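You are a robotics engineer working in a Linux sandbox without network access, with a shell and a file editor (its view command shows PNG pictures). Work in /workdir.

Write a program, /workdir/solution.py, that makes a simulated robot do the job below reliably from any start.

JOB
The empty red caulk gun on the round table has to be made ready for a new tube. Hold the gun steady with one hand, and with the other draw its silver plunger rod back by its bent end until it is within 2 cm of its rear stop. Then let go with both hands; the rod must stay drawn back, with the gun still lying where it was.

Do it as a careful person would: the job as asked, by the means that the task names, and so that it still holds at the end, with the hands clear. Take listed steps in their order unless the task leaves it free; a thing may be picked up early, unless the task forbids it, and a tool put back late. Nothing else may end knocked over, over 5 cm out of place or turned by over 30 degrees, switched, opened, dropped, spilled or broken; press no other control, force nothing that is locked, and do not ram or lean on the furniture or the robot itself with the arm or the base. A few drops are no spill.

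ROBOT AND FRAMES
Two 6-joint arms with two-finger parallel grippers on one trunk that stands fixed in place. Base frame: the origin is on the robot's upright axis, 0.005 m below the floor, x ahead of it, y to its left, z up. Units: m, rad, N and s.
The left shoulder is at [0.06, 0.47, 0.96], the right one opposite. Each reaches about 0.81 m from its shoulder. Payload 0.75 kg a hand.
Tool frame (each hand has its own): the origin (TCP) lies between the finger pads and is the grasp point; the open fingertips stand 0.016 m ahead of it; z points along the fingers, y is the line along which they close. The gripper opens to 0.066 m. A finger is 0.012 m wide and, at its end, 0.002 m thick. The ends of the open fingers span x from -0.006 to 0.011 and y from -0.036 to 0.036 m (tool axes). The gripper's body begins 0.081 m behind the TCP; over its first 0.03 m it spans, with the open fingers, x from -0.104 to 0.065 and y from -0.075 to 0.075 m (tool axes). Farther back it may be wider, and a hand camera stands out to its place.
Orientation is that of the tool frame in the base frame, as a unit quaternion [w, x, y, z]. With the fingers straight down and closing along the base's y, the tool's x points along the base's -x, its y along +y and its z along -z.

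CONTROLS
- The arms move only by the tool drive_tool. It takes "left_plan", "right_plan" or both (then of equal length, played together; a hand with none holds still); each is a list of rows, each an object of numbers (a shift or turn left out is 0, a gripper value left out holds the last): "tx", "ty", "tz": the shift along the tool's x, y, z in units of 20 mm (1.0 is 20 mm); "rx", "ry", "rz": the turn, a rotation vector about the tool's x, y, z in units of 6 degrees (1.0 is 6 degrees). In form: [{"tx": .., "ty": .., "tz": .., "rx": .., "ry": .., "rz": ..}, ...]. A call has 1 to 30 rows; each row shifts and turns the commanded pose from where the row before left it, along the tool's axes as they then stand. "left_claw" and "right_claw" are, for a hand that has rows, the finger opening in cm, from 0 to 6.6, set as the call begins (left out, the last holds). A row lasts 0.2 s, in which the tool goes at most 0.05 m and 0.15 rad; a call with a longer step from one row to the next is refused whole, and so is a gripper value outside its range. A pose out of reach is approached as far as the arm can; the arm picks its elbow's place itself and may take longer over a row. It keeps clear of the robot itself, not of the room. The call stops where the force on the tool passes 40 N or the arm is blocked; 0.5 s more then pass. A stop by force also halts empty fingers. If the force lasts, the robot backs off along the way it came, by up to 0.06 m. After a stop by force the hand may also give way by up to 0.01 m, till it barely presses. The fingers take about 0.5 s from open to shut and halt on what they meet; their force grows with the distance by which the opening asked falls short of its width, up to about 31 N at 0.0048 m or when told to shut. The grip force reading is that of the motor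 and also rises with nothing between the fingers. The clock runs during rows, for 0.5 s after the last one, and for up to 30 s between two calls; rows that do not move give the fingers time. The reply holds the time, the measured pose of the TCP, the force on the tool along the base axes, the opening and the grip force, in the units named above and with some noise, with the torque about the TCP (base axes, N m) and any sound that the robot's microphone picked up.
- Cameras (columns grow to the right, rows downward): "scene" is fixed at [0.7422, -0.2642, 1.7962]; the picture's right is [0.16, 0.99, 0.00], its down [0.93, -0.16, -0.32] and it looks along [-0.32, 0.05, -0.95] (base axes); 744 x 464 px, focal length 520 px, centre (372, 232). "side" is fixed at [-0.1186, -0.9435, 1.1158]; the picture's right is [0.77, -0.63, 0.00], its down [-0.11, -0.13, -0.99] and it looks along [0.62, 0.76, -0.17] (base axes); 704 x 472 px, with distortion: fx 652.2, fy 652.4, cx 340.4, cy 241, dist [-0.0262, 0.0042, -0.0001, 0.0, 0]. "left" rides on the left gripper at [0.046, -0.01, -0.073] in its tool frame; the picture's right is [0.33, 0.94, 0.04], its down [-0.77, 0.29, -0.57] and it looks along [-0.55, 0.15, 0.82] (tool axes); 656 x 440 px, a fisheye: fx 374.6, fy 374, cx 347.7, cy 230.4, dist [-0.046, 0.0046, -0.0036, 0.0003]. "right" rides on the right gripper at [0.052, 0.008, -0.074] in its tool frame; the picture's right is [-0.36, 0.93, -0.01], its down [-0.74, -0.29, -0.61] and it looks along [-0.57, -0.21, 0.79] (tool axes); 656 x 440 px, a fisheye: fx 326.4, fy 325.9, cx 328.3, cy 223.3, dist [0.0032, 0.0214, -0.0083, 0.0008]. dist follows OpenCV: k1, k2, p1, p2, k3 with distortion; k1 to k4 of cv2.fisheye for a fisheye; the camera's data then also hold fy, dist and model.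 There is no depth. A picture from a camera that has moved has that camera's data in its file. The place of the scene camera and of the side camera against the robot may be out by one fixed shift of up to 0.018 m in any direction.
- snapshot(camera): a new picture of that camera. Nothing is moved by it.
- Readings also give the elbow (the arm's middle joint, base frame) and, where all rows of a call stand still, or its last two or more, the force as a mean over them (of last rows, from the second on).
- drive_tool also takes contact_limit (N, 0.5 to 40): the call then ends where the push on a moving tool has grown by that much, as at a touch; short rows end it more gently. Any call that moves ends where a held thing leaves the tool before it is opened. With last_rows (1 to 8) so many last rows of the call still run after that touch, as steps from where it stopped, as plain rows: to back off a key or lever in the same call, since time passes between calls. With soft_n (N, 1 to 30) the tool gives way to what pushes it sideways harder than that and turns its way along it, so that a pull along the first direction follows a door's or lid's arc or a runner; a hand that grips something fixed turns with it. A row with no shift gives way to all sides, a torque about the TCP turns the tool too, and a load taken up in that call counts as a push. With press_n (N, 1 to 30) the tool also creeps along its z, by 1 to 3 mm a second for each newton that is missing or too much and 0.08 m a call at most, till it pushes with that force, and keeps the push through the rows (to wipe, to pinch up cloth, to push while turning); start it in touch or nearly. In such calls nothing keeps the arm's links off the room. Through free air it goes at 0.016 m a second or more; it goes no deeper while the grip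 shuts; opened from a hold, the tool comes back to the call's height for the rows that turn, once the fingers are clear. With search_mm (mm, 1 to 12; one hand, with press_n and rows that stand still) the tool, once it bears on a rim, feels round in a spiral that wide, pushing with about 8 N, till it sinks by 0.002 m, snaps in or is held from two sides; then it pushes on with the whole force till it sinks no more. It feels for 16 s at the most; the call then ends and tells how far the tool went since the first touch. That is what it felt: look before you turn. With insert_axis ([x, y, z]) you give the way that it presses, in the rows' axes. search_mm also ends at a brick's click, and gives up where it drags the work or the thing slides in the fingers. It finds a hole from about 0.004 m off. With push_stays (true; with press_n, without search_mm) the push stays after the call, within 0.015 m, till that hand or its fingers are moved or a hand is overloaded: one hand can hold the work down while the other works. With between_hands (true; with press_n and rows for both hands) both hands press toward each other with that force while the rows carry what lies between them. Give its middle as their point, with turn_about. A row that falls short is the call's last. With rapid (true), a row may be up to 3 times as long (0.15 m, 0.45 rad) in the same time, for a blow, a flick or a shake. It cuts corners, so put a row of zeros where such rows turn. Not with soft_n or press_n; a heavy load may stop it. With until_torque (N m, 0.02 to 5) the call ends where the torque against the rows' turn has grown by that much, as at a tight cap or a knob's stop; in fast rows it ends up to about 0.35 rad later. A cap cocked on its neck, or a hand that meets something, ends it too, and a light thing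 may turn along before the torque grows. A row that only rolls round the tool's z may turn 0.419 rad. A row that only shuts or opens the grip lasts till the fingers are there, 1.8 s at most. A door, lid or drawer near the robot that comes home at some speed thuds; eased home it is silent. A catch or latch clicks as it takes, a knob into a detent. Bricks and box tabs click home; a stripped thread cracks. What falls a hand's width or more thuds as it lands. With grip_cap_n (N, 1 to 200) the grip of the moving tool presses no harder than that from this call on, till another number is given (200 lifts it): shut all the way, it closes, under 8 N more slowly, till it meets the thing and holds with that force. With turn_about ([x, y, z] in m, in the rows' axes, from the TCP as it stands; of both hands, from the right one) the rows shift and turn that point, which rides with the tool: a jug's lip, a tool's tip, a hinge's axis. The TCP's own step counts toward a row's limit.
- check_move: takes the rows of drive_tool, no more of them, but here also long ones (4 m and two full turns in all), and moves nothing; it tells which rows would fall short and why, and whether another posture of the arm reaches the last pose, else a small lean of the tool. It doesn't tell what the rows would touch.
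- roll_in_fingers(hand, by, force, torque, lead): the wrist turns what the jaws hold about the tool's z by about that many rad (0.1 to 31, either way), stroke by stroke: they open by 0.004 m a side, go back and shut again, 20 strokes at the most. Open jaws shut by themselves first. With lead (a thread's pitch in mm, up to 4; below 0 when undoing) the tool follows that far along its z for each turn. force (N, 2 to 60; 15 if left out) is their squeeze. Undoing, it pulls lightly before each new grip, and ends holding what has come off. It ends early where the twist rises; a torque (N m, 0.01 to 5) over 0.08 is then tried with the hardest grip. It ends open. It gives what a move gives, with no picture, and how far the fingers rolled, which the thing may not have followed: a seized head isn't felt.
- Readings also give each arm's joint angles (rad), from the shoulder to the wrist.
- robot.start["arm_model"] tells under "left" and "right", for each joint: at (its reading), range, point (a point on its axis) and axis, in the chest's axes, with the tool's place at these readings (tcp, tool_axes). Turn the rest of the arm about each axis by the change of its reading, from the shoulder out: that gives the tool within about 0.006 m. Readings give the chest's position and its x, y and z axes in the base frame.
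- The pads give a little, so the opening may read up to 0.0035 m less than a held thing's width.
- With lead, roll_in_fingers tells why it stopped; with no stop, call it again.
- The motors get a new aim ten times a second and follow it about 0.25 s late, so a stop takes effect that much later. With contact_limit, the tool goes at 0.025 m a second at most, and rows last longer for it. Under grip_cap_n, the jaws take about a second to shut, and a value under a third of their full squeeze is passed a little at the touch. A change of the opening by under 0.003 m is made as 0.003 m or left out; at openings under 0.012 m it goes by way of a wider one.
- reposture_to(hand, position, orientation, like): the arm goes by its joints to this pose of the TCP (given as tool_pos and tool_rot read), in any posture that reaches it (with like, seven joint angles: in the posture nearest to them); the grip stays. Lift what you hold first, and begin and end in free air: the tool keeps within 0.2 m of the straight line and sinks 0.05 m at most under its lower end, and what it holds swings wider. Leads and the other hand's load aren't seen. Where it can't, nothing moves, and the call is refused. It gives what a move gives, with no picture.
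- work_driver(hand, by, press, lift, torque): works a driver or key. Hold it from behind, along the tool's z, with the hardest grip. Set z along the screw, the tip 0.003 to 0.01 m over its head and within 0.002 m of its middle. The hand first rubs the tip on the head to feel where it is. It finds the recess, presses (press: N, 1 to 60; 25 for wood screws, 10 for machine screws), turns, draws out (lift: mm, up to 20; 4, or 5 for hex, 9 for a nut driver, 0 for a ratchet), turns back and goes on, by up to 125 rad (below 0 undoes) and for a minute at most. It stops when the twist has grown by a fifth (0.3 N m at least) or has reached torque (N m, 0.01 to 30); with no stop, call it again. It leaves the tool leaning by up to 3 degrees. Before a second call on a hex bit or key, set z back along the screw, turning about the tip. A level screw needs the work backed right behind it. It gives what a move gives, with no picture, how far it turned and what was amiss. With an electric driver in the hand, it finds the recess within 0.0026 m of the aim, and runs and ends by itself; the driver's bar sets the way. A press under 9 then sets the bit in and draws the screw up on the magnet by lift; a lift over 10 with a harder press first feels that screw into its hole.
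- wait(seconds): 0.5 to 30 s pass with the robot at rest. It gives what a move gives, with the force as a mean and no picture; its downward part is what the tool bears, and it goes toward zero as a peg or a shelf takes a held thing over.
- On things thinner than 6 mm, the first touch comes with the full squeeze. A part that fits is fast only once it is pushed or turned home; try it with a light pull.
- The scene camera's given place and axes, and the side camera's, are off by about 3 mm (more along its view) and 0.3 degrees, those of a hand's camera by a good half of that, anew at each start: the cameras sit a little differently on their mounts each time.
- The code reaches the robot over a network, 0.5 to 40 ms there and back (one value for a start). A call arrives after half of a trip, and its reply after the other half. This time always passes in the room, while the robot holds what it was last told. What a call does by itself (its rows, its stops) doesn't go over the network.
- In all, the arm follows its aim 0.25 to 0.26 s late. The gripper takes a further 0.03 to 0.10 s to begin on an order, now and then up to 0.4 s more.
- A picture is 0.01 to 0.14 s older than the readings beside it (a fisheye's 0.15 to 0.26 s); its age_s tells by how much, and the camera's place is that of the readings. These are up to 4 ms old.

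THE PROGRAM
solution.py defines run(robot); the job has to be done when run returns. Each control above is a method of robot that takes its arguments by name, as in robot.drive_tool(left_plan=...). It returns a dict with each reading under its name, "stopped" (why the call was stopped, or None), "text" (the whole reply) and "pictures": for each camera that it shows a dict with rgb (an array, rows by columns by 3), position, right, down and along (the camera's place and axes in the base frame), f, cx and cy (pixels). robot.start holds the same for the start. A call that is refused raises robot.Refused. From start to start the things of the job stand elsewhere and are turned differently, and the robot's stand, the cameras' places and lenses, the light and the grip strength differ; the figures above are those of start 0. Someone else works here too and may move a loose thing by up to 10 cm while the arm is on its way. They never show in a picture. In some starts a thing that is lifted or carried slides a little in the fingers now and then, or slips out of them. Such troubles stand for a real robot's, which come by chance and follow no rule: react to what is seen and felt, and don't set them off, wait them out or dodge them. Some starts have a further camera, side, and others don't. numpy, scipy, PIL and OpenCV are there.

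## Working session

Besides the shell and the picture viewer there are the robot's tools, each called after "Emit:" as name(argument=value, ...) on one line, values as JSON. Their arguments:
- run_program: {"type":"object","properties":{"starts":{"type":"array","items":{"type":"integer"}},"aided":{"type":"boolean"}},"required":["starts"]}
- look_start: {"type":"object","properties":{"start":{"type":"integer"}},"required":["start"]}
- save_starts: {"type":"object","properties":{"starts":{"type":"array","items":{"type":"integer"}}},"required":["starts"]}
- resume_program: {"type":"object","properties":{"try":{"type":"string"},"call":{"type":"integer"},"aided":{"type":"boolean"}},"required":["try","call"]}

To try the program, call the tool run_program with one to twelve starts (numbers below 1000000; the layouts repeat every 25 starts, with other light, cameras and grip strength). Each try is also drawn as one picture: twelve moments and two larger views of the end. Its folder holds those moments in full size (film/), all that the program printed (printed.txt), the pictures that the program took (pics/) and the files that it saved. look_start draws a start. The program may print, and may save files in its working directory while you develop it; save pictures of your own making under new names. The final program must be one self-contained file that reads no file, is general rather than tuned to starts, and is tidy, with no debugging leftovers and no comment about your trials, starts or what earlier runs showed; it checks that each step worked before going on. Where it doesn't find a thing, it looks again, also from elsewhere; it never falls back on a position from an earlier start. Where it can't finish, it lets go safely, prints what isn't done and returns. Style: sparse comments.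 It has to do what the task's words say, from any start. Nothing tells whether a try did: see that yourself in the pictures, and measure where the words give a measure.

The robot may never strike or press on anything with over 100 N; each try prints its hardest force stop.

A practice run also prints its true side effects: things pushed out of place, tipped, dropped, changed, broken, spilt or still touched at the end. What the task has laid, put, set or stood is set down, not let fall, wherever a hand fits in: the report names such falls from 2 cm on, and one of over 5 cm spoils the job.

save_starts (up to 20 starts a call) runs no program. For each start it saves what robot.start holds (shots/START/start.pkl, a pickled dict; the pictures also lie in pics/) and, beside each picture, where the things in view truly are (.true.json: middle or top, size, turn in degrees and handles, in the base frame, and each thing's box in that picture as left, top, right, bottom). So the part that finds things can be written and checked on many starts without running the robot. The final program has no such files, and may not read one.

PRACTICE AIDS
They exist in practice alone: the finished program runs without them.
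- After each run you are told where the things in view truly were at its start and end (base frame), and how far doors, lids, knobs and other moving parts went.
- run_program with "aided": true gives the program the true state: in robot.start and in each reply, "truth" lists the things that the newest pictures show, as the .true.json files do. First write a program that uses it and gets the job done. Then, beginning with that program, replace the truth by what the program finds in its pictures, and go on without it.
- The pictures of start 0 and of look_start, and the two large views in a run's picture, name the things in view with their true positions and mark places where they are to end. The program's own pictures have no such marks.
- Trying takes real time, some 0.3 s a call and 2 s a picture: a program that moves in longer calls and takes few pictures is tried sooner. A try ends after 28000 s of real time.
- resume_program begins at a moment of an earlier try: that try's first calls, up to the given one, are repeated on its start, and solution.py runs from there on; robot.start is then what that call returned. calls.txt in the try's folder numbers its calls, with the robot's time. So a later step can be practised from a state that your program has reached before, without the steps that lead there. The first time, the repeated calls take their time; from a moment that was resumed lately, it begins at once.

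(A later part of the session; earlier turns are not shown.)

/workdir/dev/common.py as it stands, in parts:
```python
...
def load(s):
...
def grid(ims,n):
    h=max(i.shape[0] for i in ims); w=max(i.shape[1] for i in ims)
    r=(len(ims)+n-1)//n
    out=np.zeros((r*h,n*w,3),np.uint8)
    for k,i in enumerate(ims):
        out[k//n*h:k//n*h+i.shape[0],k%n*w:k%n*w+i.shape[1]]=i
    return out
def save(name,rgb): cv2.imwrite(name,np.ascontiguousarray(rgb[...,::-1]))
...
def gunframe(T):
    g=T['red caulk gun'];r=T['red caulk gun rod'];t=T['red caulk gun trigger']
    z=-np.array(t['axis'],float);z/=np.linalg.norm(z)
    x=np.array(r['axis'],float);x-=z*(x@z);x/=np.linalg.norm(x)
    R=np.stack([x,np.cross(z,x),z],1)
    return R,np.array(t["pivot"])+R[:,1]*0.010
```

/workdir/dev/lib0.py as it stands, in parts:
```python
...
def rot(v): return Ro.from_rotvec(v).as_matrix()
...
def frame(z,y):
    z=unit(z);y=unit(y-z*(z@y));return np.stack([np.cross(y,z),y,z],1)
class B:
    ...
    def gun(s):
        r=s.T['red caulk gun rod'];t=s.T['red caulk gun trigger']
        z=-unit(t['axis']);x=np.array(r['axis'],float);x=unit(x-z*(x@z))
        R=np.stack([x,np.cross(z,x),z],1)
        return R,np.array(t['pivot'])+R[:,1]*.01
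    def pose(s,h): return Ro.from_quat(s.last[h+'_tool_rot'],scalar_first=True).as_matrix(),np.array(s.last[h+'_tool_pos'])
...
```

View /workdir/dev/m1.png

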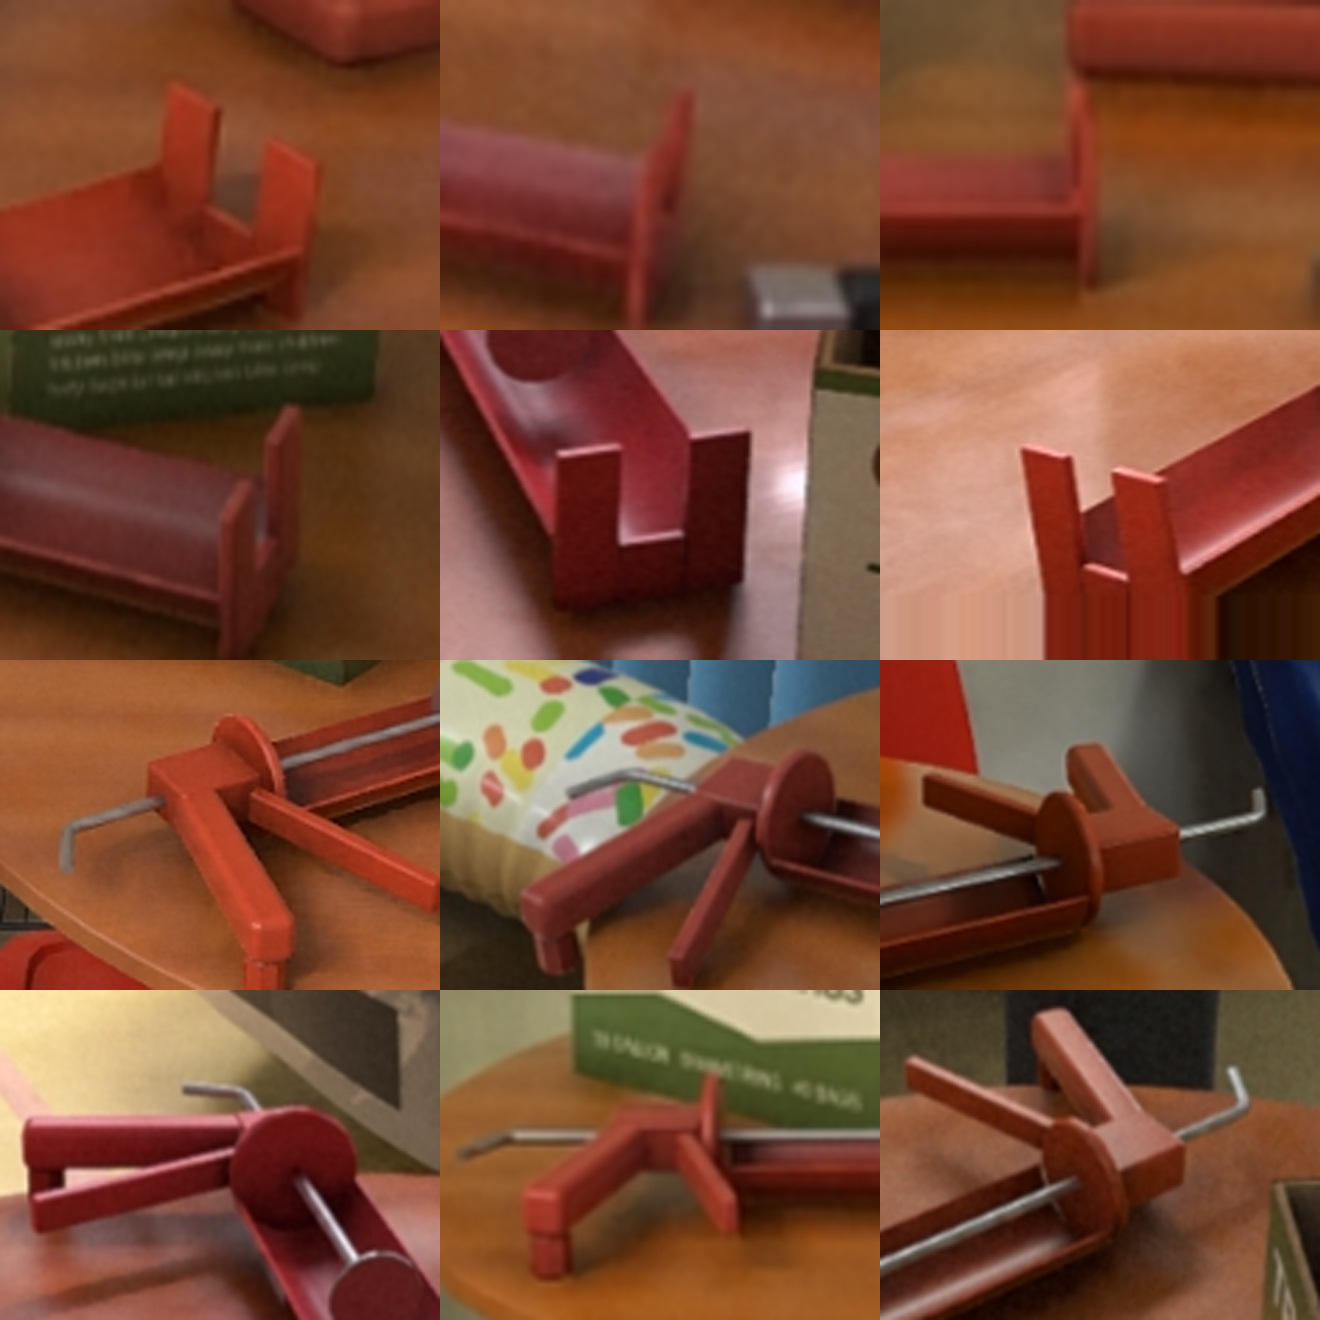

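```bash
cd /workdir/dev && cat > vis.py <<'EOF'
import cv2
import numpy as np
from scipy.spatial import ConvexHull
from scipy.spatial.transform import Rotation

X, Y, Z = np.eye(3)
NOTHING, RED, STEEL, ROBOT = range(4)

def unit(v):
    v = np.asarray(v, float)
    return v / (np.linalg.norm(v, axis=-1, keepdims=True) + 1e-12)
def turn(vector):
    return Rotation.from_rotvec(vector).as_matrix()
def turn_vector(matrix):
    return Rotation.from_matrix(matrix[:3, :3]).as_rotvec()
def pose(axes=np.eye(3), origin=(0, 0, 0)):
    out = np.eye(4)
    out[:3, :3], out[:3, 3] = axes, origin
    return out
def apply(frame, points):
    return np.asarray(points) @ frame[:3, :3].T + frame[:3, 3]
inv = np.linalg.inv

def project(camera, points):
    d = points - np.asarray(camera["position"])
    x, y, z = (d @ np.asarray(camera[k]) for k in ("right", "down", "along"))
    k = camera.get("dist")
    if camera.get("model") == "fisheye":
        r = np.hypot(x, y) + 1e-12
        t = np.arctan2(r, z)
        s = t * np.polyval([*k[::-1], 1], np.minimum(t, 1.4) ** 2) / r
        a, b = x * s, y * s
    else:
        z = np.maximum(z, 1e-3)
        a, b = x / z, y / z
        if k is not None:
            r2 = np.minimum(a * a + b * b, 2)
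            s = 1 + r2 * (k[0] + r2 * (k[1] + r2 * k[4]))
            a, b = (a * s + 2 * k[2] * a * b + k[3] * (r2 + 2 * a * a),
                    b * s + k[2] * (r2 + 2 * b * b) + 2 * k[3] * a * b)
    return np.stack([camera["cx"] + camera["f"] * a,
                     camera["cy"] + camera.get("fy", camera["f"]) * b], -1)

class Prism:
    def __init__(self, start, end, section, material):
        start, end = np.array(start, float), np.array(end, float)
        axis = unit(end - start)
        side = unit(np.cross(Z, axis))
        ring = np.asarray(section) @ [side, np.cross(axis, side)]
        n = len(ring)
        self.material = material
        self.corners = np.vstack([start + ring, end + ring])
        normals = np.vstack([unit(np.cross(np.roll(ring, -1, 0) - ring, axis)), -axis, axis])
        self.planes = np.c_[normals, -(self.corners @ normals.T).max(0)]
        self.edges = np.array([e for i in range(n) for e in (
            (i, i + n, (i - 1) % n, i), (i, (i + 1) % n, i, n), (i + n, (i + 1) % n + n, i, n + 1))])

def box(y0, y1, z0, z1):
    return [(y0, z0), (y1, z0), (y1, z1), (y0, z1)]
def circle(r, n):
    a = np.arange(n) * 2 * np.pi / n
    return r * np.c_[np.cos(a), np.sin(a)]

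P0=dict(bx0=-.0315,bx1=.010,by0=-.018,by1=.018,bz=.012,dx0=.011,dx1=.017,dr=.030,
 hx0=-.022,hx1=-.0465,hy1=-.114,hw=.009,hz=.011,tx0=.004,ty0=-.022,tx1=.0325,ty1=-.12,tw=.0035,tz=.007,
 ro=.030,ri=.027,rim=1.3,fx0=.243,fy=.030,sy=.010,ft=.028,sz=-.010,kx=-.0825,ex=-.096,ey=-.027,rr=.003,px=.139,pt=.0015,pr=.019,fw=.007)
def solids(p):
    g=type('g',(),p)
    h0,h1=np.array([g.hx0,-.012,0]),np.array([g.hx1,g.hy1,0]);hd=unit(h1-h0)
    out=[Prism([g.bx0,0,0],[g.bx1,0,0],box(g.by0,g.by1,-g.bz,g.bz),RED),
     Prism([g.dx0,0,0],[g.dx1,0,0],circle(g.dr,24),RED),
     Prism(h0,h1,box(-g.hw,g.hw,-g.hz,g.hz),RED),
     Prism(h1-hd*(.002+2*g.fw),h1-hd*.002,box(-g.fw,g.fw,-.03,0),RED),
     Prism([g.tx0,g.ty0,0],[g.tx1,g.ty1,0],box(-g.tw,g.tw,-g.tz,g.tz),RED),
     Prism([g.fx0,0,0],[.247,0,0],box(g.sy,g.fy,-.03,g.ft),RED),
     Prism([g.fx0,0,0],[.247,0,0],box(-g.fy,-g.sy,-.03,g.ft),RED),
     Prism([g.fx0,0,0],[.247,0,0],box(-g.sy,g.sy,-.03,g.sz),RED),
     Prism([g.kx,0,0],[g.px,0,0],circle(g.rr,10),STEEL),
     Prism([g.kx,0,0],[g.ex,g.ey,0],circle(g.rr,10),STEEL),
     Prism([g.px-g.pt,0,0],[g.px+g.pt,0,0],circle(g.pr,20),STEEL)]
    a=np.linspace(-g.rim,g.rim,9);d=np.c_[np.sin(a),-np.cos(a)]
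    for u,v in zip(d,d[1:]):
        out.append(Prism([g.dx1,0,0],[g.fx0,0,0],[u*g.ro,v*g.ro,v*g.ri,u*g.ri],RED))
    return out

def first_hit(planes, eye, rays):
    depth, which = np.full(len(rays), np.inf), np.full(len(rays), -1)
    for i, p in enumerate(planes):
        slope = p[:, :3] @ rays.T + 1e-15
        t = -(p[:, :3] @ eye + p[:, 3])[:, None] / slope
        enter, leave = np.where(slope < 0, t, 0).max(0), np.where(slope > 0, t, np.inf).min(0)
        hit = (enter < leave) & (enter < depth)
        depth[hit], which[hit] = enter[hit], i
    return which

def contour(S, eye, spacing=.004, hide=()):
    rows=[]
    for i,s in enumerate(S):
        facing=s.planes@np.r_[eye,1]>0
        for a,b,f,g in s.edges[facing[s.edges[:,2]]!=facing[s.edges[:,3]]]:
            d=s.corners[b]-s.corners[a];n=int(np.ceil(np.linalg.norm(d)/spacing))
            rows+= [np.r_[s.corners[a]+d*t,d/n,s.planes[f,:3]+s.planes[g,:3],i,a,b,t] for t in (np.arange(n)+.5)/n]
    rows=np.array(rows);P,T,N=rows[:,:3],rows[:,3:6],rows[:,6:9];own=rows[:,9].astype(int)
    O=unit(np.cross(T,P-eye));O*=np.sign((O*N).sum(1))[:,None]
    planes=[s.planes for s in S]+list(hide);mat=np.array([s.material for s in S]+[ROBOT]*len(hide)+[NOTHING])
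    a=first_hit(planes,eye,P-O*1e-4-eye);b=mat[first_hit(planes,eye,P+O*4e-4-eye)]
    k=(a==own)&(b!=mat[own])&(b!=ROBOT)
    return P[k],T[k],O[k],mat[own][k],b[k],rows[k,9:]

def fingers(tool,width):
    out=[]
    for s in(-1,1):
        pts=[(x,s*(width/2+y),z) for z,xs,ys in[(.019,(-.008,.011),(-.004,.006)),(-.035,(-.02,.018),(-.004,.034)),(-.08,(-.02,.018),(-.004,.040))] for x in xs for y in ys]
        out.append(np.unique(ConvexHull(apply(tool,pts)).equations.round(7),axis=0))
    return out
EOF
cat > t1.py <<'EOF'
from common import *
from vis import *
S=solids(P0)
ims=[]
for s,c in [(13,'scene'),(18,'scene'),(9,'scene'),(10,'scene'),(8,'right'),(13,'right'),(9,'left'),(14,'left')]:
    st,T=load(s);G=pose(*gunframe(T));p=st['pictures'][c]
    L=np.log(cv2.GaussianBlur(p['rgb'].astype(np.float32),(0,0),.8)+12)
    f1=L[...,0]-L[...,1];f2=L[...,0]-1.5*L[...,1]+.5*L[...,2]
    hide=[]
    im=p['rgb'].copy()
    if c!='scene':
        tool=pose(Rotation.from_quat(st[c+'_tool_rot'],scalar_first=True).as_matrix(),st[c+'_tool_pos'])
        hide=fingers(inv(G)@tool,.066)
    P,Tn,O,a,b,_=contour(S,apply(inv(G),p['position']),hide=hide)
    u=project(p,apply(G,P));cc=tuple(u.mean(0))
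    for q,m in zip(u,a): cv2.circle(im,(int(round(q[0])),int(round(q[1]))),0,(0,255,0) if m==1 else (0,0,255),-1)
    for i in (im,*[cv2.cvtColor(np.clip(f*200,0,255).astype(np.uint8),cv2.COLOR_GRAY2RGB) for f in(f1,f2)]):
        ims.append(cv2.getRectSubPix(i,(290,240),cc))
save('m0.png',grid(ims,6))
EOF
python3 t1.py
```

```text
(no output)
```

View /workdir/dev/m0.png

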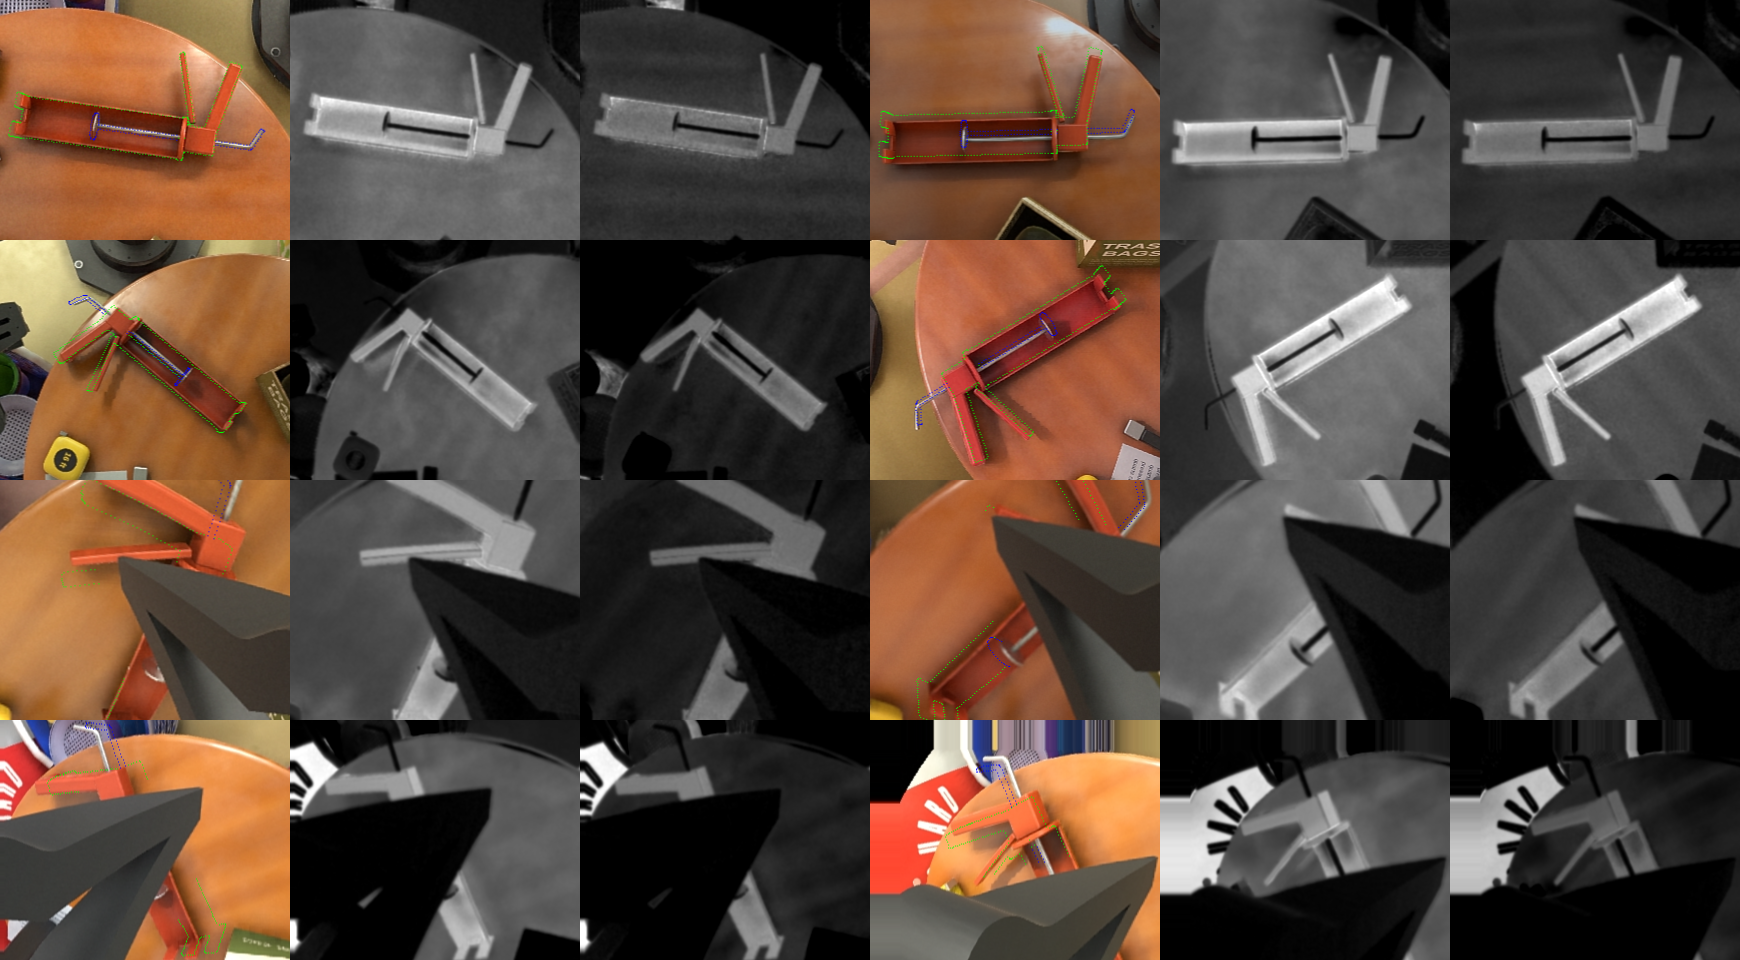

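```bash
cd /workdir/dev && cat >> vis.py <<'EOF'

from scipy.spatial import cKDTree
def edge_points(image, floor):
    gx, gy = (cv2.Sobel(image, cv2.CV_32F, *d, scale=1 / 8) for d in ((1, 0), (0, 1)))
    size = np.hypot(gx, gy) + 1e-9
    gx, gy = gx / size, gy / size
    v, u = np.indices(image.shape, np.float32)
    ahead, behind = (cv2.remap(size, u + s * gx, v + s * gy, cv2.INTER_LINEAR, borderValue=9) for s in (1, -1))
    k = (size > floor) & (size > ahead) & (size >= behind) & (size > .3*cv2.dilate(size,np.ones((7,7))))
    way = np.c_[gx[k], gy[k]]
    shift = 0.5 * (ahead[k] - behind[k]) / (2 * size[k] - ahead[k] - behind[k])
    return np.c_[u[k], v[k]] + way * shift[:, None], way

class Picture:
    BINS=16
    def __init__(self,camera):
        self.camera=camera
        L=np.log(cv2.GaussianBlur(camera['rgb'].astype(np.float32),(0,0),1.0)+12)
        red=L@np.float32([1,-1.4,.4])
        self.shape=red.shape
        self.at,self.way=edge_points(red,.016)
        self.tree=cKDTree(np.c_[self.at,self.way*8])
        b=self.bin(self.way)
        maps=np.ones((self.BINS,*red.shape),np.uint8)
        u,v=np.round(self.at).astype(int).T
        for d in(-.5,.5): maps[np.round(b+d).astype(int)%self.BINS,v,u]=0
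        self.dist=np.array([cv2.distanceTransform(m,cv2.DIST_L2,3) for m in maps])
    def bin(self,way): return np.arctan2(way[:,1],way[:,0])*self.BINS/(2*np.pi)

def moved(G,d,c):
    return G@pose(turn(d[3:6]),c+d[:3]-turn(d[3:6])@c)

def linear(pic,S,G,c,hide=()):
    cam=pic.camera;eye=apply(inv(G),cam['position'])
    P,T,O,a,b,ids=contour(S,eye,hide=[h@G for h in hide])
    pr=lambda Q:project(cam,apply(G,Q))
    u=pr(P);D=np.stack([(pr(P+e*1e-5)-u)/1e-5 for e in np.eye(3)],-1)
    t=np.einsum('nij,nj->ni',D,T);n=unit(t[:,::-1]*[1,-1])
    n*=(np.sign(np.einsum('ni,nij,nj->n',n,D,O))*np.where(a==RED,-1,1))[:,None]
    J=np.concatenate([D,np.cross((P-c)[:,None],D)],-1)
    k=((u>2)&(u<np.array(pic.shape[::-1])-3)).all(1)
    return u[k],n[k],J[k],np.linalg.norm(t,axis=1)[k],ids[k]

def refine(pic,lin,d,sig,off,widths):
    u,n,J,w,_=lin;A=np.einsum('ni,nij->nj',n,J)
    for s in widths:
        q=u+J@d;e,i=pic.tree.query(np.c_[q,n*8]);r=((pic.at[i]-q)*n).sum(1)
        ww=w*np.exp(-.5*(r/s)**2-.5*(e/(s+2))**2)/s**2/20
        d=d+np.linalg.solve(A.T@(A*ww[:,None])+np.diag(sig**-2.),A.T@(ww*r)-(d+off)/sig**2)
    good=np.exp(-.5*(r/1.2)**2-.5*(e/4)**2)
    return d,(w*good).sum()/w.sum(),pic.at[i],good

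def fit(pic,S,G,sig,c=np.zeros(3),hide=(),N=4000):
    sig=np.array(sig);lin=linear(pic,S,G,c,hide);u,n,J,w,_=lin
    if len(u)<20:return G,0,None
    ds=np.random.default_rng(0).normal(size=(N,6))*sig;ds[0]=0
    q=np.round(u+np.einsum('nij,kj->kni',J,ds)).astype(int)
    dist=pic.dist[np.round(pic.bin(n)).astype(int)%16,q[...,1].clip(0,pic.shape[0]-1),q[...,0].clip(0,pic.shape[1]-1)]
    wd=np.clip(np.median(np.linalg.norm(J*sig,axis=(1,2)))/5,2,8)
    sc=np.exp(-.5*(dist/wd)**2)@w
    res=[refine(pic,lin,ds[i],sig,0,np.geomspace(wd*1.5,1.5,6)) for i in np.argsort(-sc)[:12]]
    off=max(res,key=lambda r:r[1])[0]
    for ws in([4,3,2],[2,1.5,1.5],[1.2,1.2,1.2]):
        lin=linear(pic,S,moved(G,off,c),c,hide)
        if len(lin[0])<20:return G,0,None
        d,s,at,good=refine(pic,lin,np.zeros(6),sig,off,ws);off=off+d
    return moved(G,off,c),s,(lin,at,good)
def draw(pic,S,G,hide=()):
    im=pic.camera['rgb'].copy()
    for q in linear(pic,S,G,np.zeros(3),hide)[0]: cv2.circle(im,(int(q[0]*4),int(q[1]*4)),3,(0,255,0),-1,cv2.LINE_AA,2)
    return im
def toolpose(st,c): return pose(Rotation.from_quat(st[c+'_tool_rot'],scalar_first=True).as_matrix(),st[c+'_tool_pos'])
EOF
cat > calib.py <<'EOF'
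from common import *
from vis import *
import time
np.set_printoptions(precision=3,suppress=True,linewidth=200)
views=[]
for s in range(25):
    st,T=load(s);G=pose(*gunframe(T))
    for c in('scene','side'): views.append([Picture(st['pictures'][c]),G,(),[.008]*3+[.008]*3,np.zeros(3)])
for f in sorted(glob.glob('../runs/003_start1/snap*t.pkl')):
    d=pickle.load(open(f,'rb'));c=f.split('_')[-1][:-4];G=pose(*gunframe(d['T']));tp=toolpose(d,c)
    views.append([Picture(d['pictures'][c]),G,fingers(tp,.066),[.007]*3+[.04]*3,(inv(G)@tp)[:3,3]])
for v in views: v[0].dist=np.minimum(v[0].dist,255).astype(np.uint8)
p=dict(P0);keys=list(p)
for it in range(6):
    S=solids(p);dS=[solids({**p,k:p[k]+1e-5}) for k in keys]
    H=np.diag([1/(.2 if k=='rim' else .003)**2 for k in keys]);g=np.zeros(len(keys));sc=[];t0=time.time();ims=[]
    for pic,G0,hide,sig,c in views:
        G,s,x=fit(pic,S,G0,sig,c,hide,N=1500);sc.append(s)
        if len(hide):ims.append(draw(pic,S,G,hide))
        if s<.3:continue
        (u,n,J,w,ids),at,good=x
        def pts(S):
            C=np.vstack([s.corners for s in S]);o=np.cumsum([0]+[len(s.corners) for s in S])[ids[:,0].astype(int)]
            return project(pic.camera,apply(G,C[o+ids[:,1].astype(int)]*(1-ids[:,3:])+C[o+ids[:,2].astype(int)]*ids[:,3:]))
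        u0=pts(S);B=np.stack([((pts(x)-u0)*n).sum(1)/1e-5 for x in dS],1);A=np.einsum('ni,nij->nj',n,J)
        steel=np.isin(ids[:,0],[8,9,10])
        A=np.c_[A,steel,~steel]
        r=((at-u0)*n).sum(1);e=np.linalg.norm(at-u0,axis=1);ww=w/20*np.exp(-.5*(e/[4,4,3,2,1.5,1.5][it])**2)
        D=inv(G0)@G;off=np.r_[apply(D,c)-c,turn_vector(D),0,0];sg=np.r_[sig,.5,.5]
        Haa=A.T@(A*ww[:,None])+np.diag(sg**-2.);Hab=A.T@(B*ww[:,None])
        H+=B.T@(B*ww[:,None])-Hab.T@np.linalg.solve(Haa,Hab);g+=B.T@(ww*r)-Hab.T@np.linalg.solve(Haa,A.T@(ww*r)-off/sg**2)
    d=np.linalg.solve(H,g)
    p={k:p[k]+x for k,x in zip(keys,d)}
    print(it,np.mean(sc),np.array(sc[-9:]),time.time()-t0)
print({k:round(float(v),4) for k,v in p.items()});print(np.array(sc))
pickle.dump(p,open('p.pkl','wb'))
save('m0.png',cv2.resize(grid(ims,3),None,fx=.85,fy=.85,interpolation=cv2.INTER_AREA))
EOF
python3 calib.py
```

```text
Traceback (most recent call last):
  File "/workdir/dev/calib.py", line 10, in <module>
    d=pickle.load(open(f,'rb'));c=f.split('_')[-1][:-4];G=pose(*gunframe(d['T']));tp=toolpose(d,c)
                                                                                     ~~~~~~~~^^^^^
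  File "/workdir/dev/vis.py", line 187, in toolpose
    def toolpose(st,c): return pose(Rotation.from_quat(st[c+'_tool_rot'],scalar_first=True).as_matrix(),st[c+'_tool_pos'])
                                                       ~~^^^^^^^^^^^^^^^
KeyError: 'right_tool_rot'
```

View /workdir/dev/m0.png

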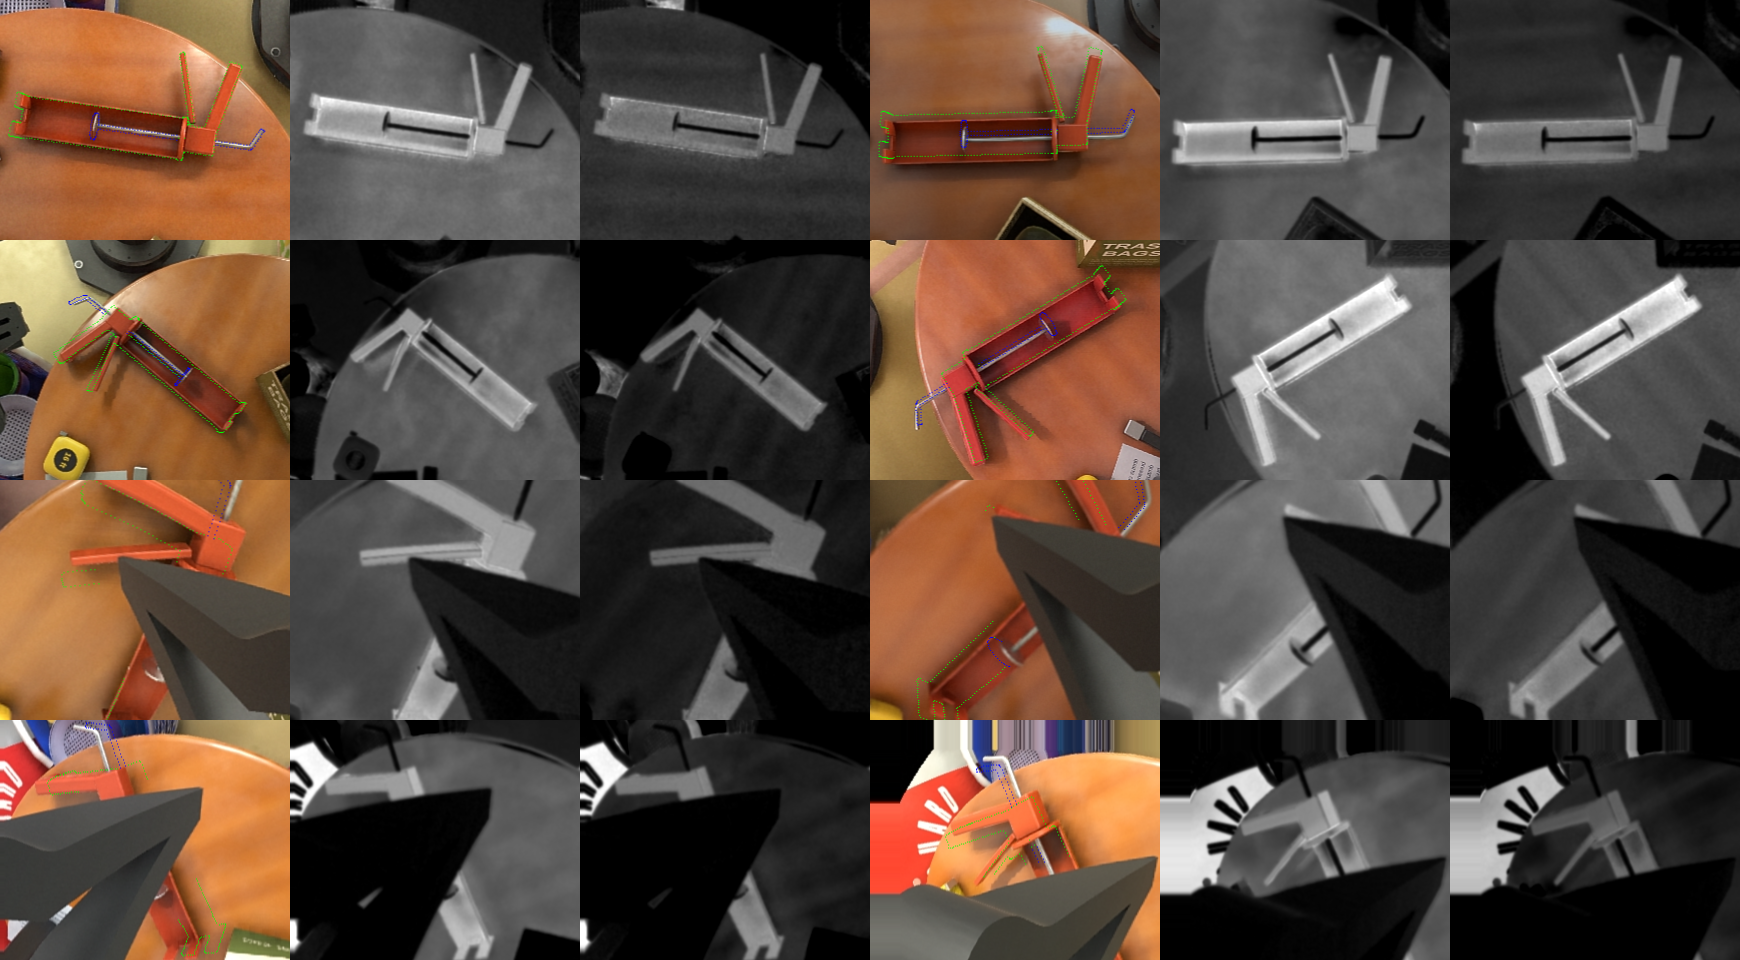

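```bash
cd /workdir/dev && cat >> vis.py <<'EOF'
def campose(p): return pose(np.stack([p['right'],p['down'],p['along']],1),p['position'])
EOF
sed -i "s/tp=toolpose(d,c)/st=load(1)[0];tp=campose(d['pictures'][c])@inv(campose(st['pictures'][c]))@toolpose(st,c)/" calib.py && python3 calib.py
```

```text
0 0.6988008404264365 [0.679 0.688 0.606 0.69  0.759 0.701 0.745 0.617 0.602] 7.589440107345581
1 0.7635436717562347 [0.746 0.811 0.695 0.81  0.837 0.835 0.834 0.804 0.699] 7.483558893203735
2 0.7725555659871806 [0.77  0.833 0.702 0.826 0.828 0.838 0.853 0.825 0.695] 7.474613904953003
3 0.7544050153234327 [0.855 0.827 0.797 0.836 0.744 0.833 0.86  0.828 0.697] 7.035521745681763
4 0.7599150746924662 [0.86  0.831 0.803 0.83  0.757 0.839 0.856 0.831 0.691] 6.9256768226623535
5 0.7615383526909993 [0.862 0.826 0.8   0.83  0.758 0.839 0.852 0.836 0.685] 6.955852508544922
{'bx0': -0.0296, 'bx1': 0.0122, 'by0': -0.017, 'by1': 0.0167, 'bz': 0.0105, 'dx0': 0.0131, 'dx1': 0.018, 'dr': 0.0282, 'hx0': -0.0208, 'hx1': -0.045, 'hy1': -0.1129, 'hw': 0.0091, 'hz': 0.0084, 'tx0': 0.0047, 'ty0': -0.0233, 'tx1': 0.0341, 'ty1': -0.1182, 'tw': 0.0035, 'tz': 0.0068, 'ro': 0.0288, 'ri': 0.0323, 'rim': 1.2554, 'fx0': 0.2434, 'fy': 0.0279, 'sy': 0.0106, 'ft': 0.0176, 'sz': -0.0139, 'kx': -0.08, 'ex': -0.0953, 'ey': -0.0277, 'rr': 0.0029, 'px': 0.139, 'pt': 0.0011, 'pr': 0.0188, 'fw': 0.0063}
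[0.786 0.676 0.717 0.859 0.806 0.635 0.794 0.764 0.702 0.738 0.856 0.782 0.814 0.829 0.816 0.641 0.733 0.841 0.644 0.656 0.703 0.658 0.874 0.794 0.783 0.672 0.882 0.615 0.676 0.427 0.816 0.824 0.82
 0.648 0.843 0.876 0.859 0.815 0.806 0.587 0.858 0.751 0.721 0.676 0.752 0.546 0.757 0.817 0.845 0.854 0.862 0.826 0.8   0.83  0.758 0.839 0.852 0.836 0.685]
```

```bash
cd /workdir/dev && sed -i 's/R\[:,1\]\*0.010/R[:,1]*0.013/' common.py && sed -i 's/R\[:,1\]\*.01$/R[:,1]*.013/' lib0.py && sed -i 's/v\*g.ri,u\*g.ri/v*(g.ro-.003),u*(g.ro-.003)/' vis.py && sed -i 's/p=dict(P0);/p=pickle.load(open("p.pkl","rb"));/' calib.py && python3 calib.py
```

```text
0 0.7607471507602352 [0.706 0.779 0.628 0.745 0.852 0.836 0.804 0.789 0.678] 7.4730963706970215
1 0.778523544444793 [0.74  0.822 0.712 0.799 0.838 0.837 0.846 0.824 0.703] 7.345711708068848
2 0.7787945290925115 [0.751 0.814 0.717 0.78  0.824 0.827 0.848 0.824 0.709] 7.3558526039123535
3 0.779293107822435 [0.756 0.812 0.719 0.78  0.82  0.824 0.844 0.822 0.706] 7.332599878311157
4 0.7802808103997929 [0.759 0.812 0.716 0.782 0.818 0.825 0.842 0.822 0.702] 7.640326499938965
5 0.7810226402992454 [0.761 0.812 0.716 0.782 0.815 0.823 0.841 0.823 0.697] 7.311337232589722
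{'bx0': -0.0299, 'bx1': 0.0125, 'by0': -0.0172, 'by1': 0.0168, 'bz': 0.0104, 'dx0': 0.0128, 'dx1': 0.0177, 'dr': 0.0282, 'hx0': -0.021, 'hx1': -0.0453, 'hy1': -0.113, 'hw': 0.0092, 'hz': 0.0082, 'tx0': 0.0044, 'ty0': -0.0231, 'tx1': 0.0339, 'ty1': -0.1181, 'tw': 0.0036, 'tz': 0.0066, 'ro': 0.0283, 'ri': 0.0323, 'rim': 1.3431, 'fx0': 0.2436, 'fy': 0.0279, 'sy': 0.0106, 'ft': 0.0178, 'sz': -0.0136, 'kx': -0.0802, 'ex': -0.0956, 'ey': -0.0277, 'rr': 0.0028, 'px': 0.1389, 'pt': 0.0011, 'pr': 0.0188, 'fw': 0.0062}
[0.762 0.749 0.752 0.882 0.825 0.714 0.823 0.802 0.76  0.788 0.832 0.786 0.853 0.825 0.827 0.735 0.741 0.866 0.726 0.688 0.769 0.711 0.898 0.806 0.771 0.671 0.893 0.672 0.752 0.498 0.845 0.835 0.856
 0.702 0.884 0.857 0.881 0.788 0.784 0.644 0.837 0.803 0.727 0.722 0.816 0.556 0.765 0.846 0.826 0.86  0.761 0.812 0.716 0.782 0.815 0.823 0.841 0.823 0.697]
```

View /workdir/dev/m0.png

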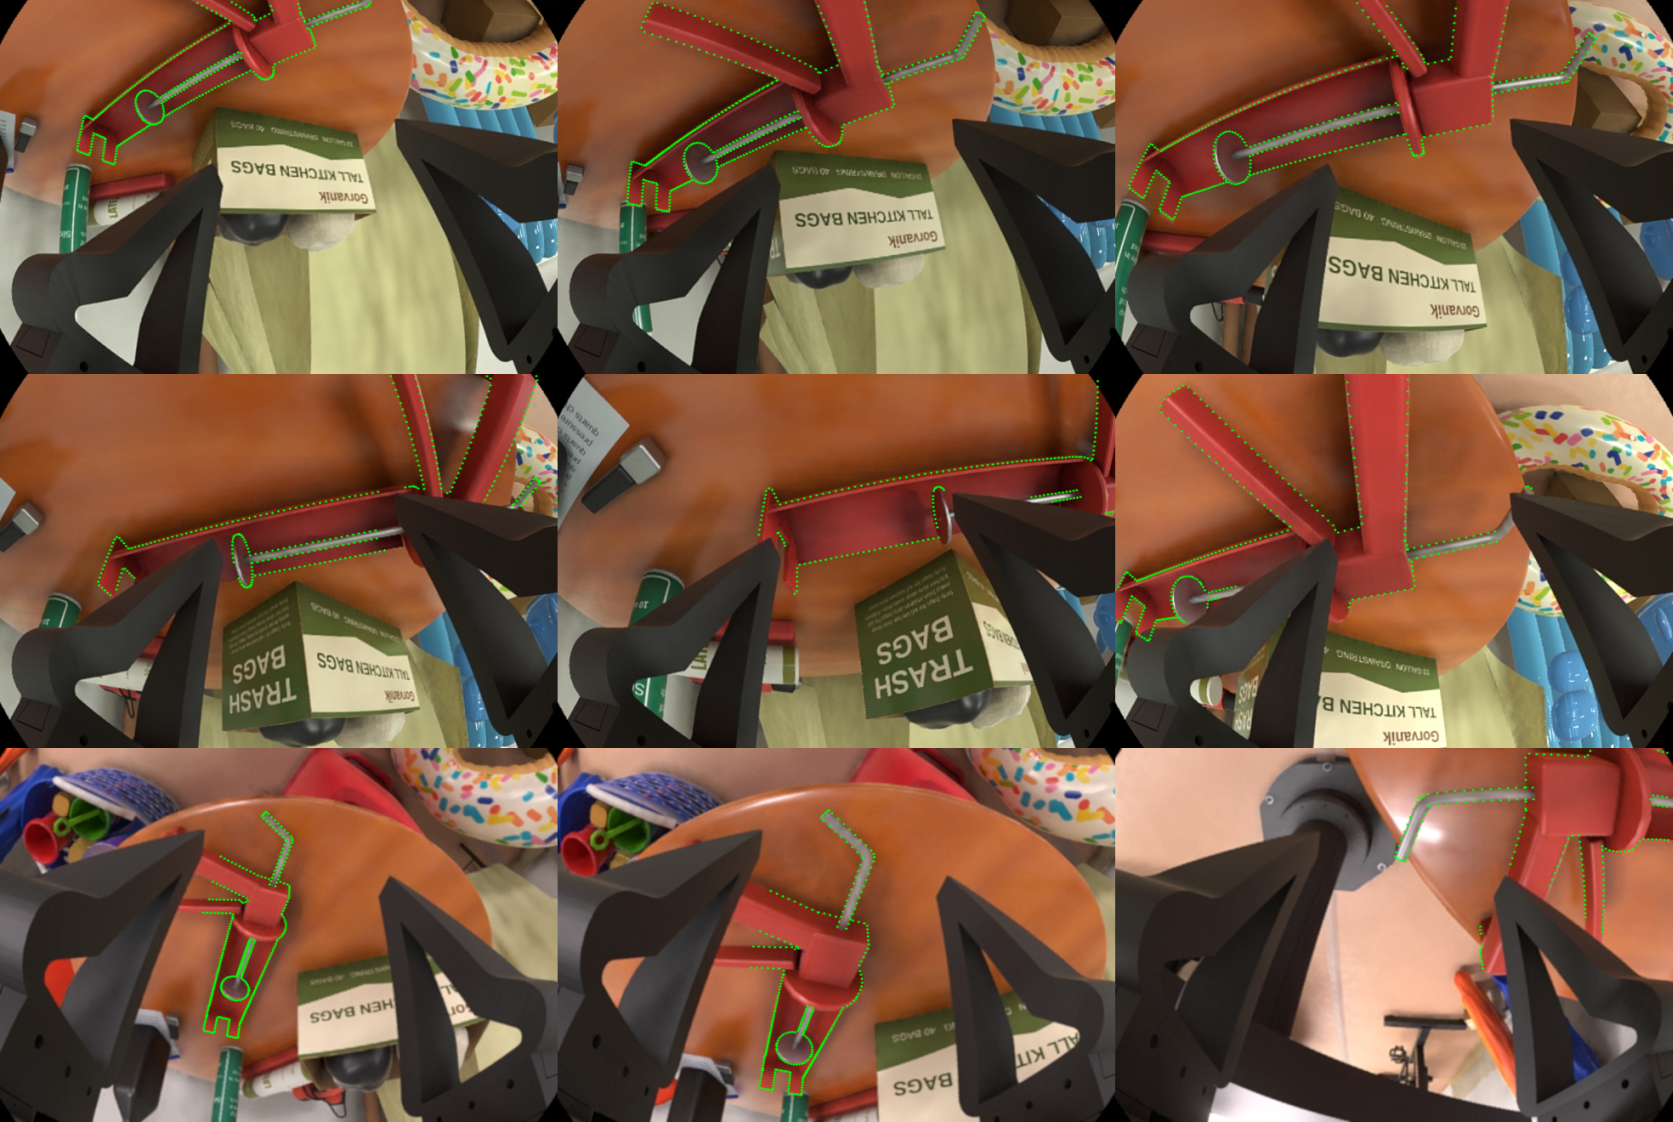

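```bash
cd /workdir/dev && cat > t2.py <<'EOF'
from common import *
from vis import *
np.set_printoptions(precision=2,suppress=True,linewidth=200)
S=solids(pickle.load(open('p.pkl','rb')));st=load(1)[0]
for f in sorted(glob.glob('../runs/003_start1/snap*t.pkl')):
    d=pickle.load(open(f,'rb'));c=f.split('_')[-1][:-4];G0=pose(*gunframe(d['T']))
    tp=campose(d['pictures'][c])@inv(campose(st['pictures'][c]))@toolpose(st,c)
    G,s,_=fit(Picture(d['pictures'][c]),S,G0,[.007]*3+[.04]*3,(inv(G0)@tp)[:3,3],fingers(tp,.066))
    true=G0@inv(G)@tp
    print(c,round(s,2),(true-tp)[:3,3]*1e3,np.degrees(turn_vector(true@inv(tp))))
for s in range(25):
    T={**load(s+25)[1],**load(s)[1]} if s<15 else load(s)[1];G=pose(*gunframe(T))
    print(s,*[f"{n[:8]} {apply(inv(G),T[n]['centre'])[:2]}" for n in('rag box','motor oil bottle','silicone tube','tape measure') if n in T])
EOF
python3 t2.py
```

```text
right 0.76 [ 5.97 -5.59  1.85] [-0.59 -0.25  2.18]
right 0.81 [ 7.28 -4.05 11.87] [-0.6  -0.66  1.32]
right 0.71 [-1.17 -1.57  1.62] [ 2.16 -2.05  1.2 ]
right 0.78 [ 0.74 11.74 -0.84] [ 0.48 -0.86  2.85]
right 0.81 [-1.89  7.45  6.4 ] [0.39 0.24 3.52]
right 0.82 [17.67 -8.64  1.72] [ 0.8  -0.11  2.27]
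left 0.84 [5.18 7.37 1.8 ] [-0.17  1.23  3.48]
left 0.82 [2.98 4.36 8.12] [-0.2   1.39  1.85]
left 0.7 [4.67 1.5  0.51] [0.15 2.69 3.68]
0 rag box [0.05 0.2 ]
1 rag box [0.1  0.21] tape mea [ 0.31 -0.21]
2 rag box [0.04 0.2 ]
3 rag box [0.11 0.26]
4 rag box [0.1  0.21]
5 rag box [0.06 0.19] motor oi [ 0.48 -0.02] tape mea [ 0.4  -0.14]
6 rag box [0.04 0.26] tape mea [ 0.36 -0.1 ]
7 rag box [0.09 0.24]
8 rag box [0.11 0.26] tape mea [ 0.28 -0.18]
9 rag box [0.34 0.15] motor oi [ 0.2 -0.3] silicone [ 0.33 -0.19] tape mea [ 0.07 -0.24]
10 rag box [0.36 0.13] motor oi [ 0.18 -0.31] tape mea [ 0.05 -0.24]
11 rag box [-0.01  0.21] tape mea [ 0.32 -0.13]
12 rag box [0.07 0.25] tape mea [ 0.3  -0.17]
13 tape mea [ 0.33 -0.06]
14 rag box [0.36 0.13] motor oi [ 0.16 -0.3 ] tape mea [ 0.04 -0.22]
15 rag box [0.1 0.2]
16 rag box [0.08 0.24] tape mea [ 0.36 -0.14]
17 rag box [0.16 0.22] motor oi [ 0.38 -0.19] tape mea [ 0.25 -0.24]
18 rag box [-0.01  0.2 ] tape mea [ 0.34 -0.13]
19 rag box [ 0.16 -0.26] motor oi [-0.27 -0.05] tape mea [-0.19  0.07]
20 rag box [-0.    0.21]
21
22 rag box [0.37 0.14] tape mea [ 0.07 -0.22]
23 rag box [ 0.25 -0.27] tape mea [-0.18 -0.06]
24 rag box [-0.03  0.2 ]
```

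```bash
cd /workdir && cat > dev/kin.py <<'EOF'
class Kinematics:
    USED = [0, 1, 3, 4, 5, 6]
    def __init__(self, start, name):
        model = start["arm_model"][name]
        chest = pose(np.transpose(start["chest axes"]), start["chest position"])
        self.rest, self.limits, points, axes = (
            np.array(model[key], float)[self.USED] for key in ("at", "range", "point", "axis"))
        self.points, self.axes = apply(chest, points), unit(axes @ chest[:3, :3].T)
        self.tool = chest @ pose(np.transpose(model["tool_axes"]), model["tcp"])
    def forward(self, joints):
        out = np.eye(4)
        for point, axes in zip(self.points, turn(self.axes * (joints - self.rest)[:, None])):
            out = out @ pose(axes, point - axes @ point)
        return out @ self.tool
    def triangle(self, wrist):
        upper, fore = (np.linalg.norm(self.points[i] - self.points[2]) for i in (1, 4))
        d = wrist - self.points[1]
        r = np.linalg.norm(d)
        if not 0.1 < r < upper + fore:
            return None
        return np.array([np.arctan2(d[1], d[0]) * self.axes[0, 2],
                         -np.arcsin(d[2] / r) - np.arccos((upper**2 + r**2 - fore**2) / (2 * upper * r)),
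                         -np.arccos((upper**2 + fore**2 - r**2) / (2 * upper * fore))])
    def solve(self, tool):
        change = tool @ inv(self.tool)
        angles = self.triangle(apply(change, self.points[4]))
        if angles is None:
            return None
        arm = angles - self.triangle(self.points[4])
        a, b, c = turn(self.axes[:3] * arm[:, None])
        bend = turn(self.axes[4] * self.rest[4])
        basis = np.stack([self.axes[3], self.axes[4], np.cross(self.axes[3], self.axes[4])], 1)
        wrist = (a @ b @ c @ basis).T @ change[:3, :3] @ bend @ basis
        roll, pitch, twist = Rotation.from_matrix(wrist).as_euler("XYX")
        twist *= np.sign(self.axes[5] @ bend @ self.axes[3])
        joints = self.rest + np.r_[arm, roll, pitch - self.rest[4], twist]
        return (joints + np.pi) % (2 * np.pi) - np.pi
EOF
cat dev/lib0.py dev/vis.py dev/kin.py > solution.py; cat >> solution.py <<'EOF'
def run(robot):
    b=B(robot);b.rep=lambda *a:None
    rng=np.random.default_rng(0);log=[]
    for h,sg in(('right',-1),('left',1)):
        K=Kinematics(robot.start,h)
        def go(R,p,**k):
            q0=np.array(b.last[h+'_joint angles'])[K.USED]
            b.go('',**{h:(R,p)},**k)
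            q=np.array(b.last[h+'_joint angles'])[K.USED];qc=K.solve(pose(R,p))
            if qc is None: qc=q*np.nan
            log.append((h,q0,q,qc,K.solve(pose(*b.pose(h)))))
            print(h,((q-q0)*1e3).round(),((qc-q)*1e3).round(),((b.pose(h)[1]-p)*1e3).round(),b.last['stopped'],b.last['time_s'])
        R=rot([0,0,-sg*.3])@frame([.5,0,-1],np.array([0,1.,0]));p=np.array([.55,sg*.3,1.1])
        for i in range(14):
            s=1 if i<8 else .25
            go(rot(rng.normal(size=3)*.1*s)@R,p+rng.normal(size=3)*.025*s)
        if h=='left':
            print('short');go(R,p+[.3,0,0.05]);print(b.last['text'].split('chest axes')[1],[k for k in b.last]);go(R,p+[.3,0,0.05]);go(R,p+[.2,0,0.05])
            b.cmd[h]=b.pose(h)
            go(R,p);print('touch');go(R,p+[0,.05,0],opt=dict(contact_limit=.5));print(b.last['text'].split('chest axes')[1]);go(R,p+[0,.05,0]);go(R,p+[0,.05,0.05])
            b.last=robot.reposture_to(hand=h,position=list(p),orientation=list(Ro.from_matrix(R).as_quat(scalar_first=True)));b.cmd[h]=(R,p)
            print('rep');go(R,p);go(R,p+[0,0,.05]);go(R,p)
    pickle.dump(log,open('log.pkl','wb'))
EOF
```

```text
(no output)
```

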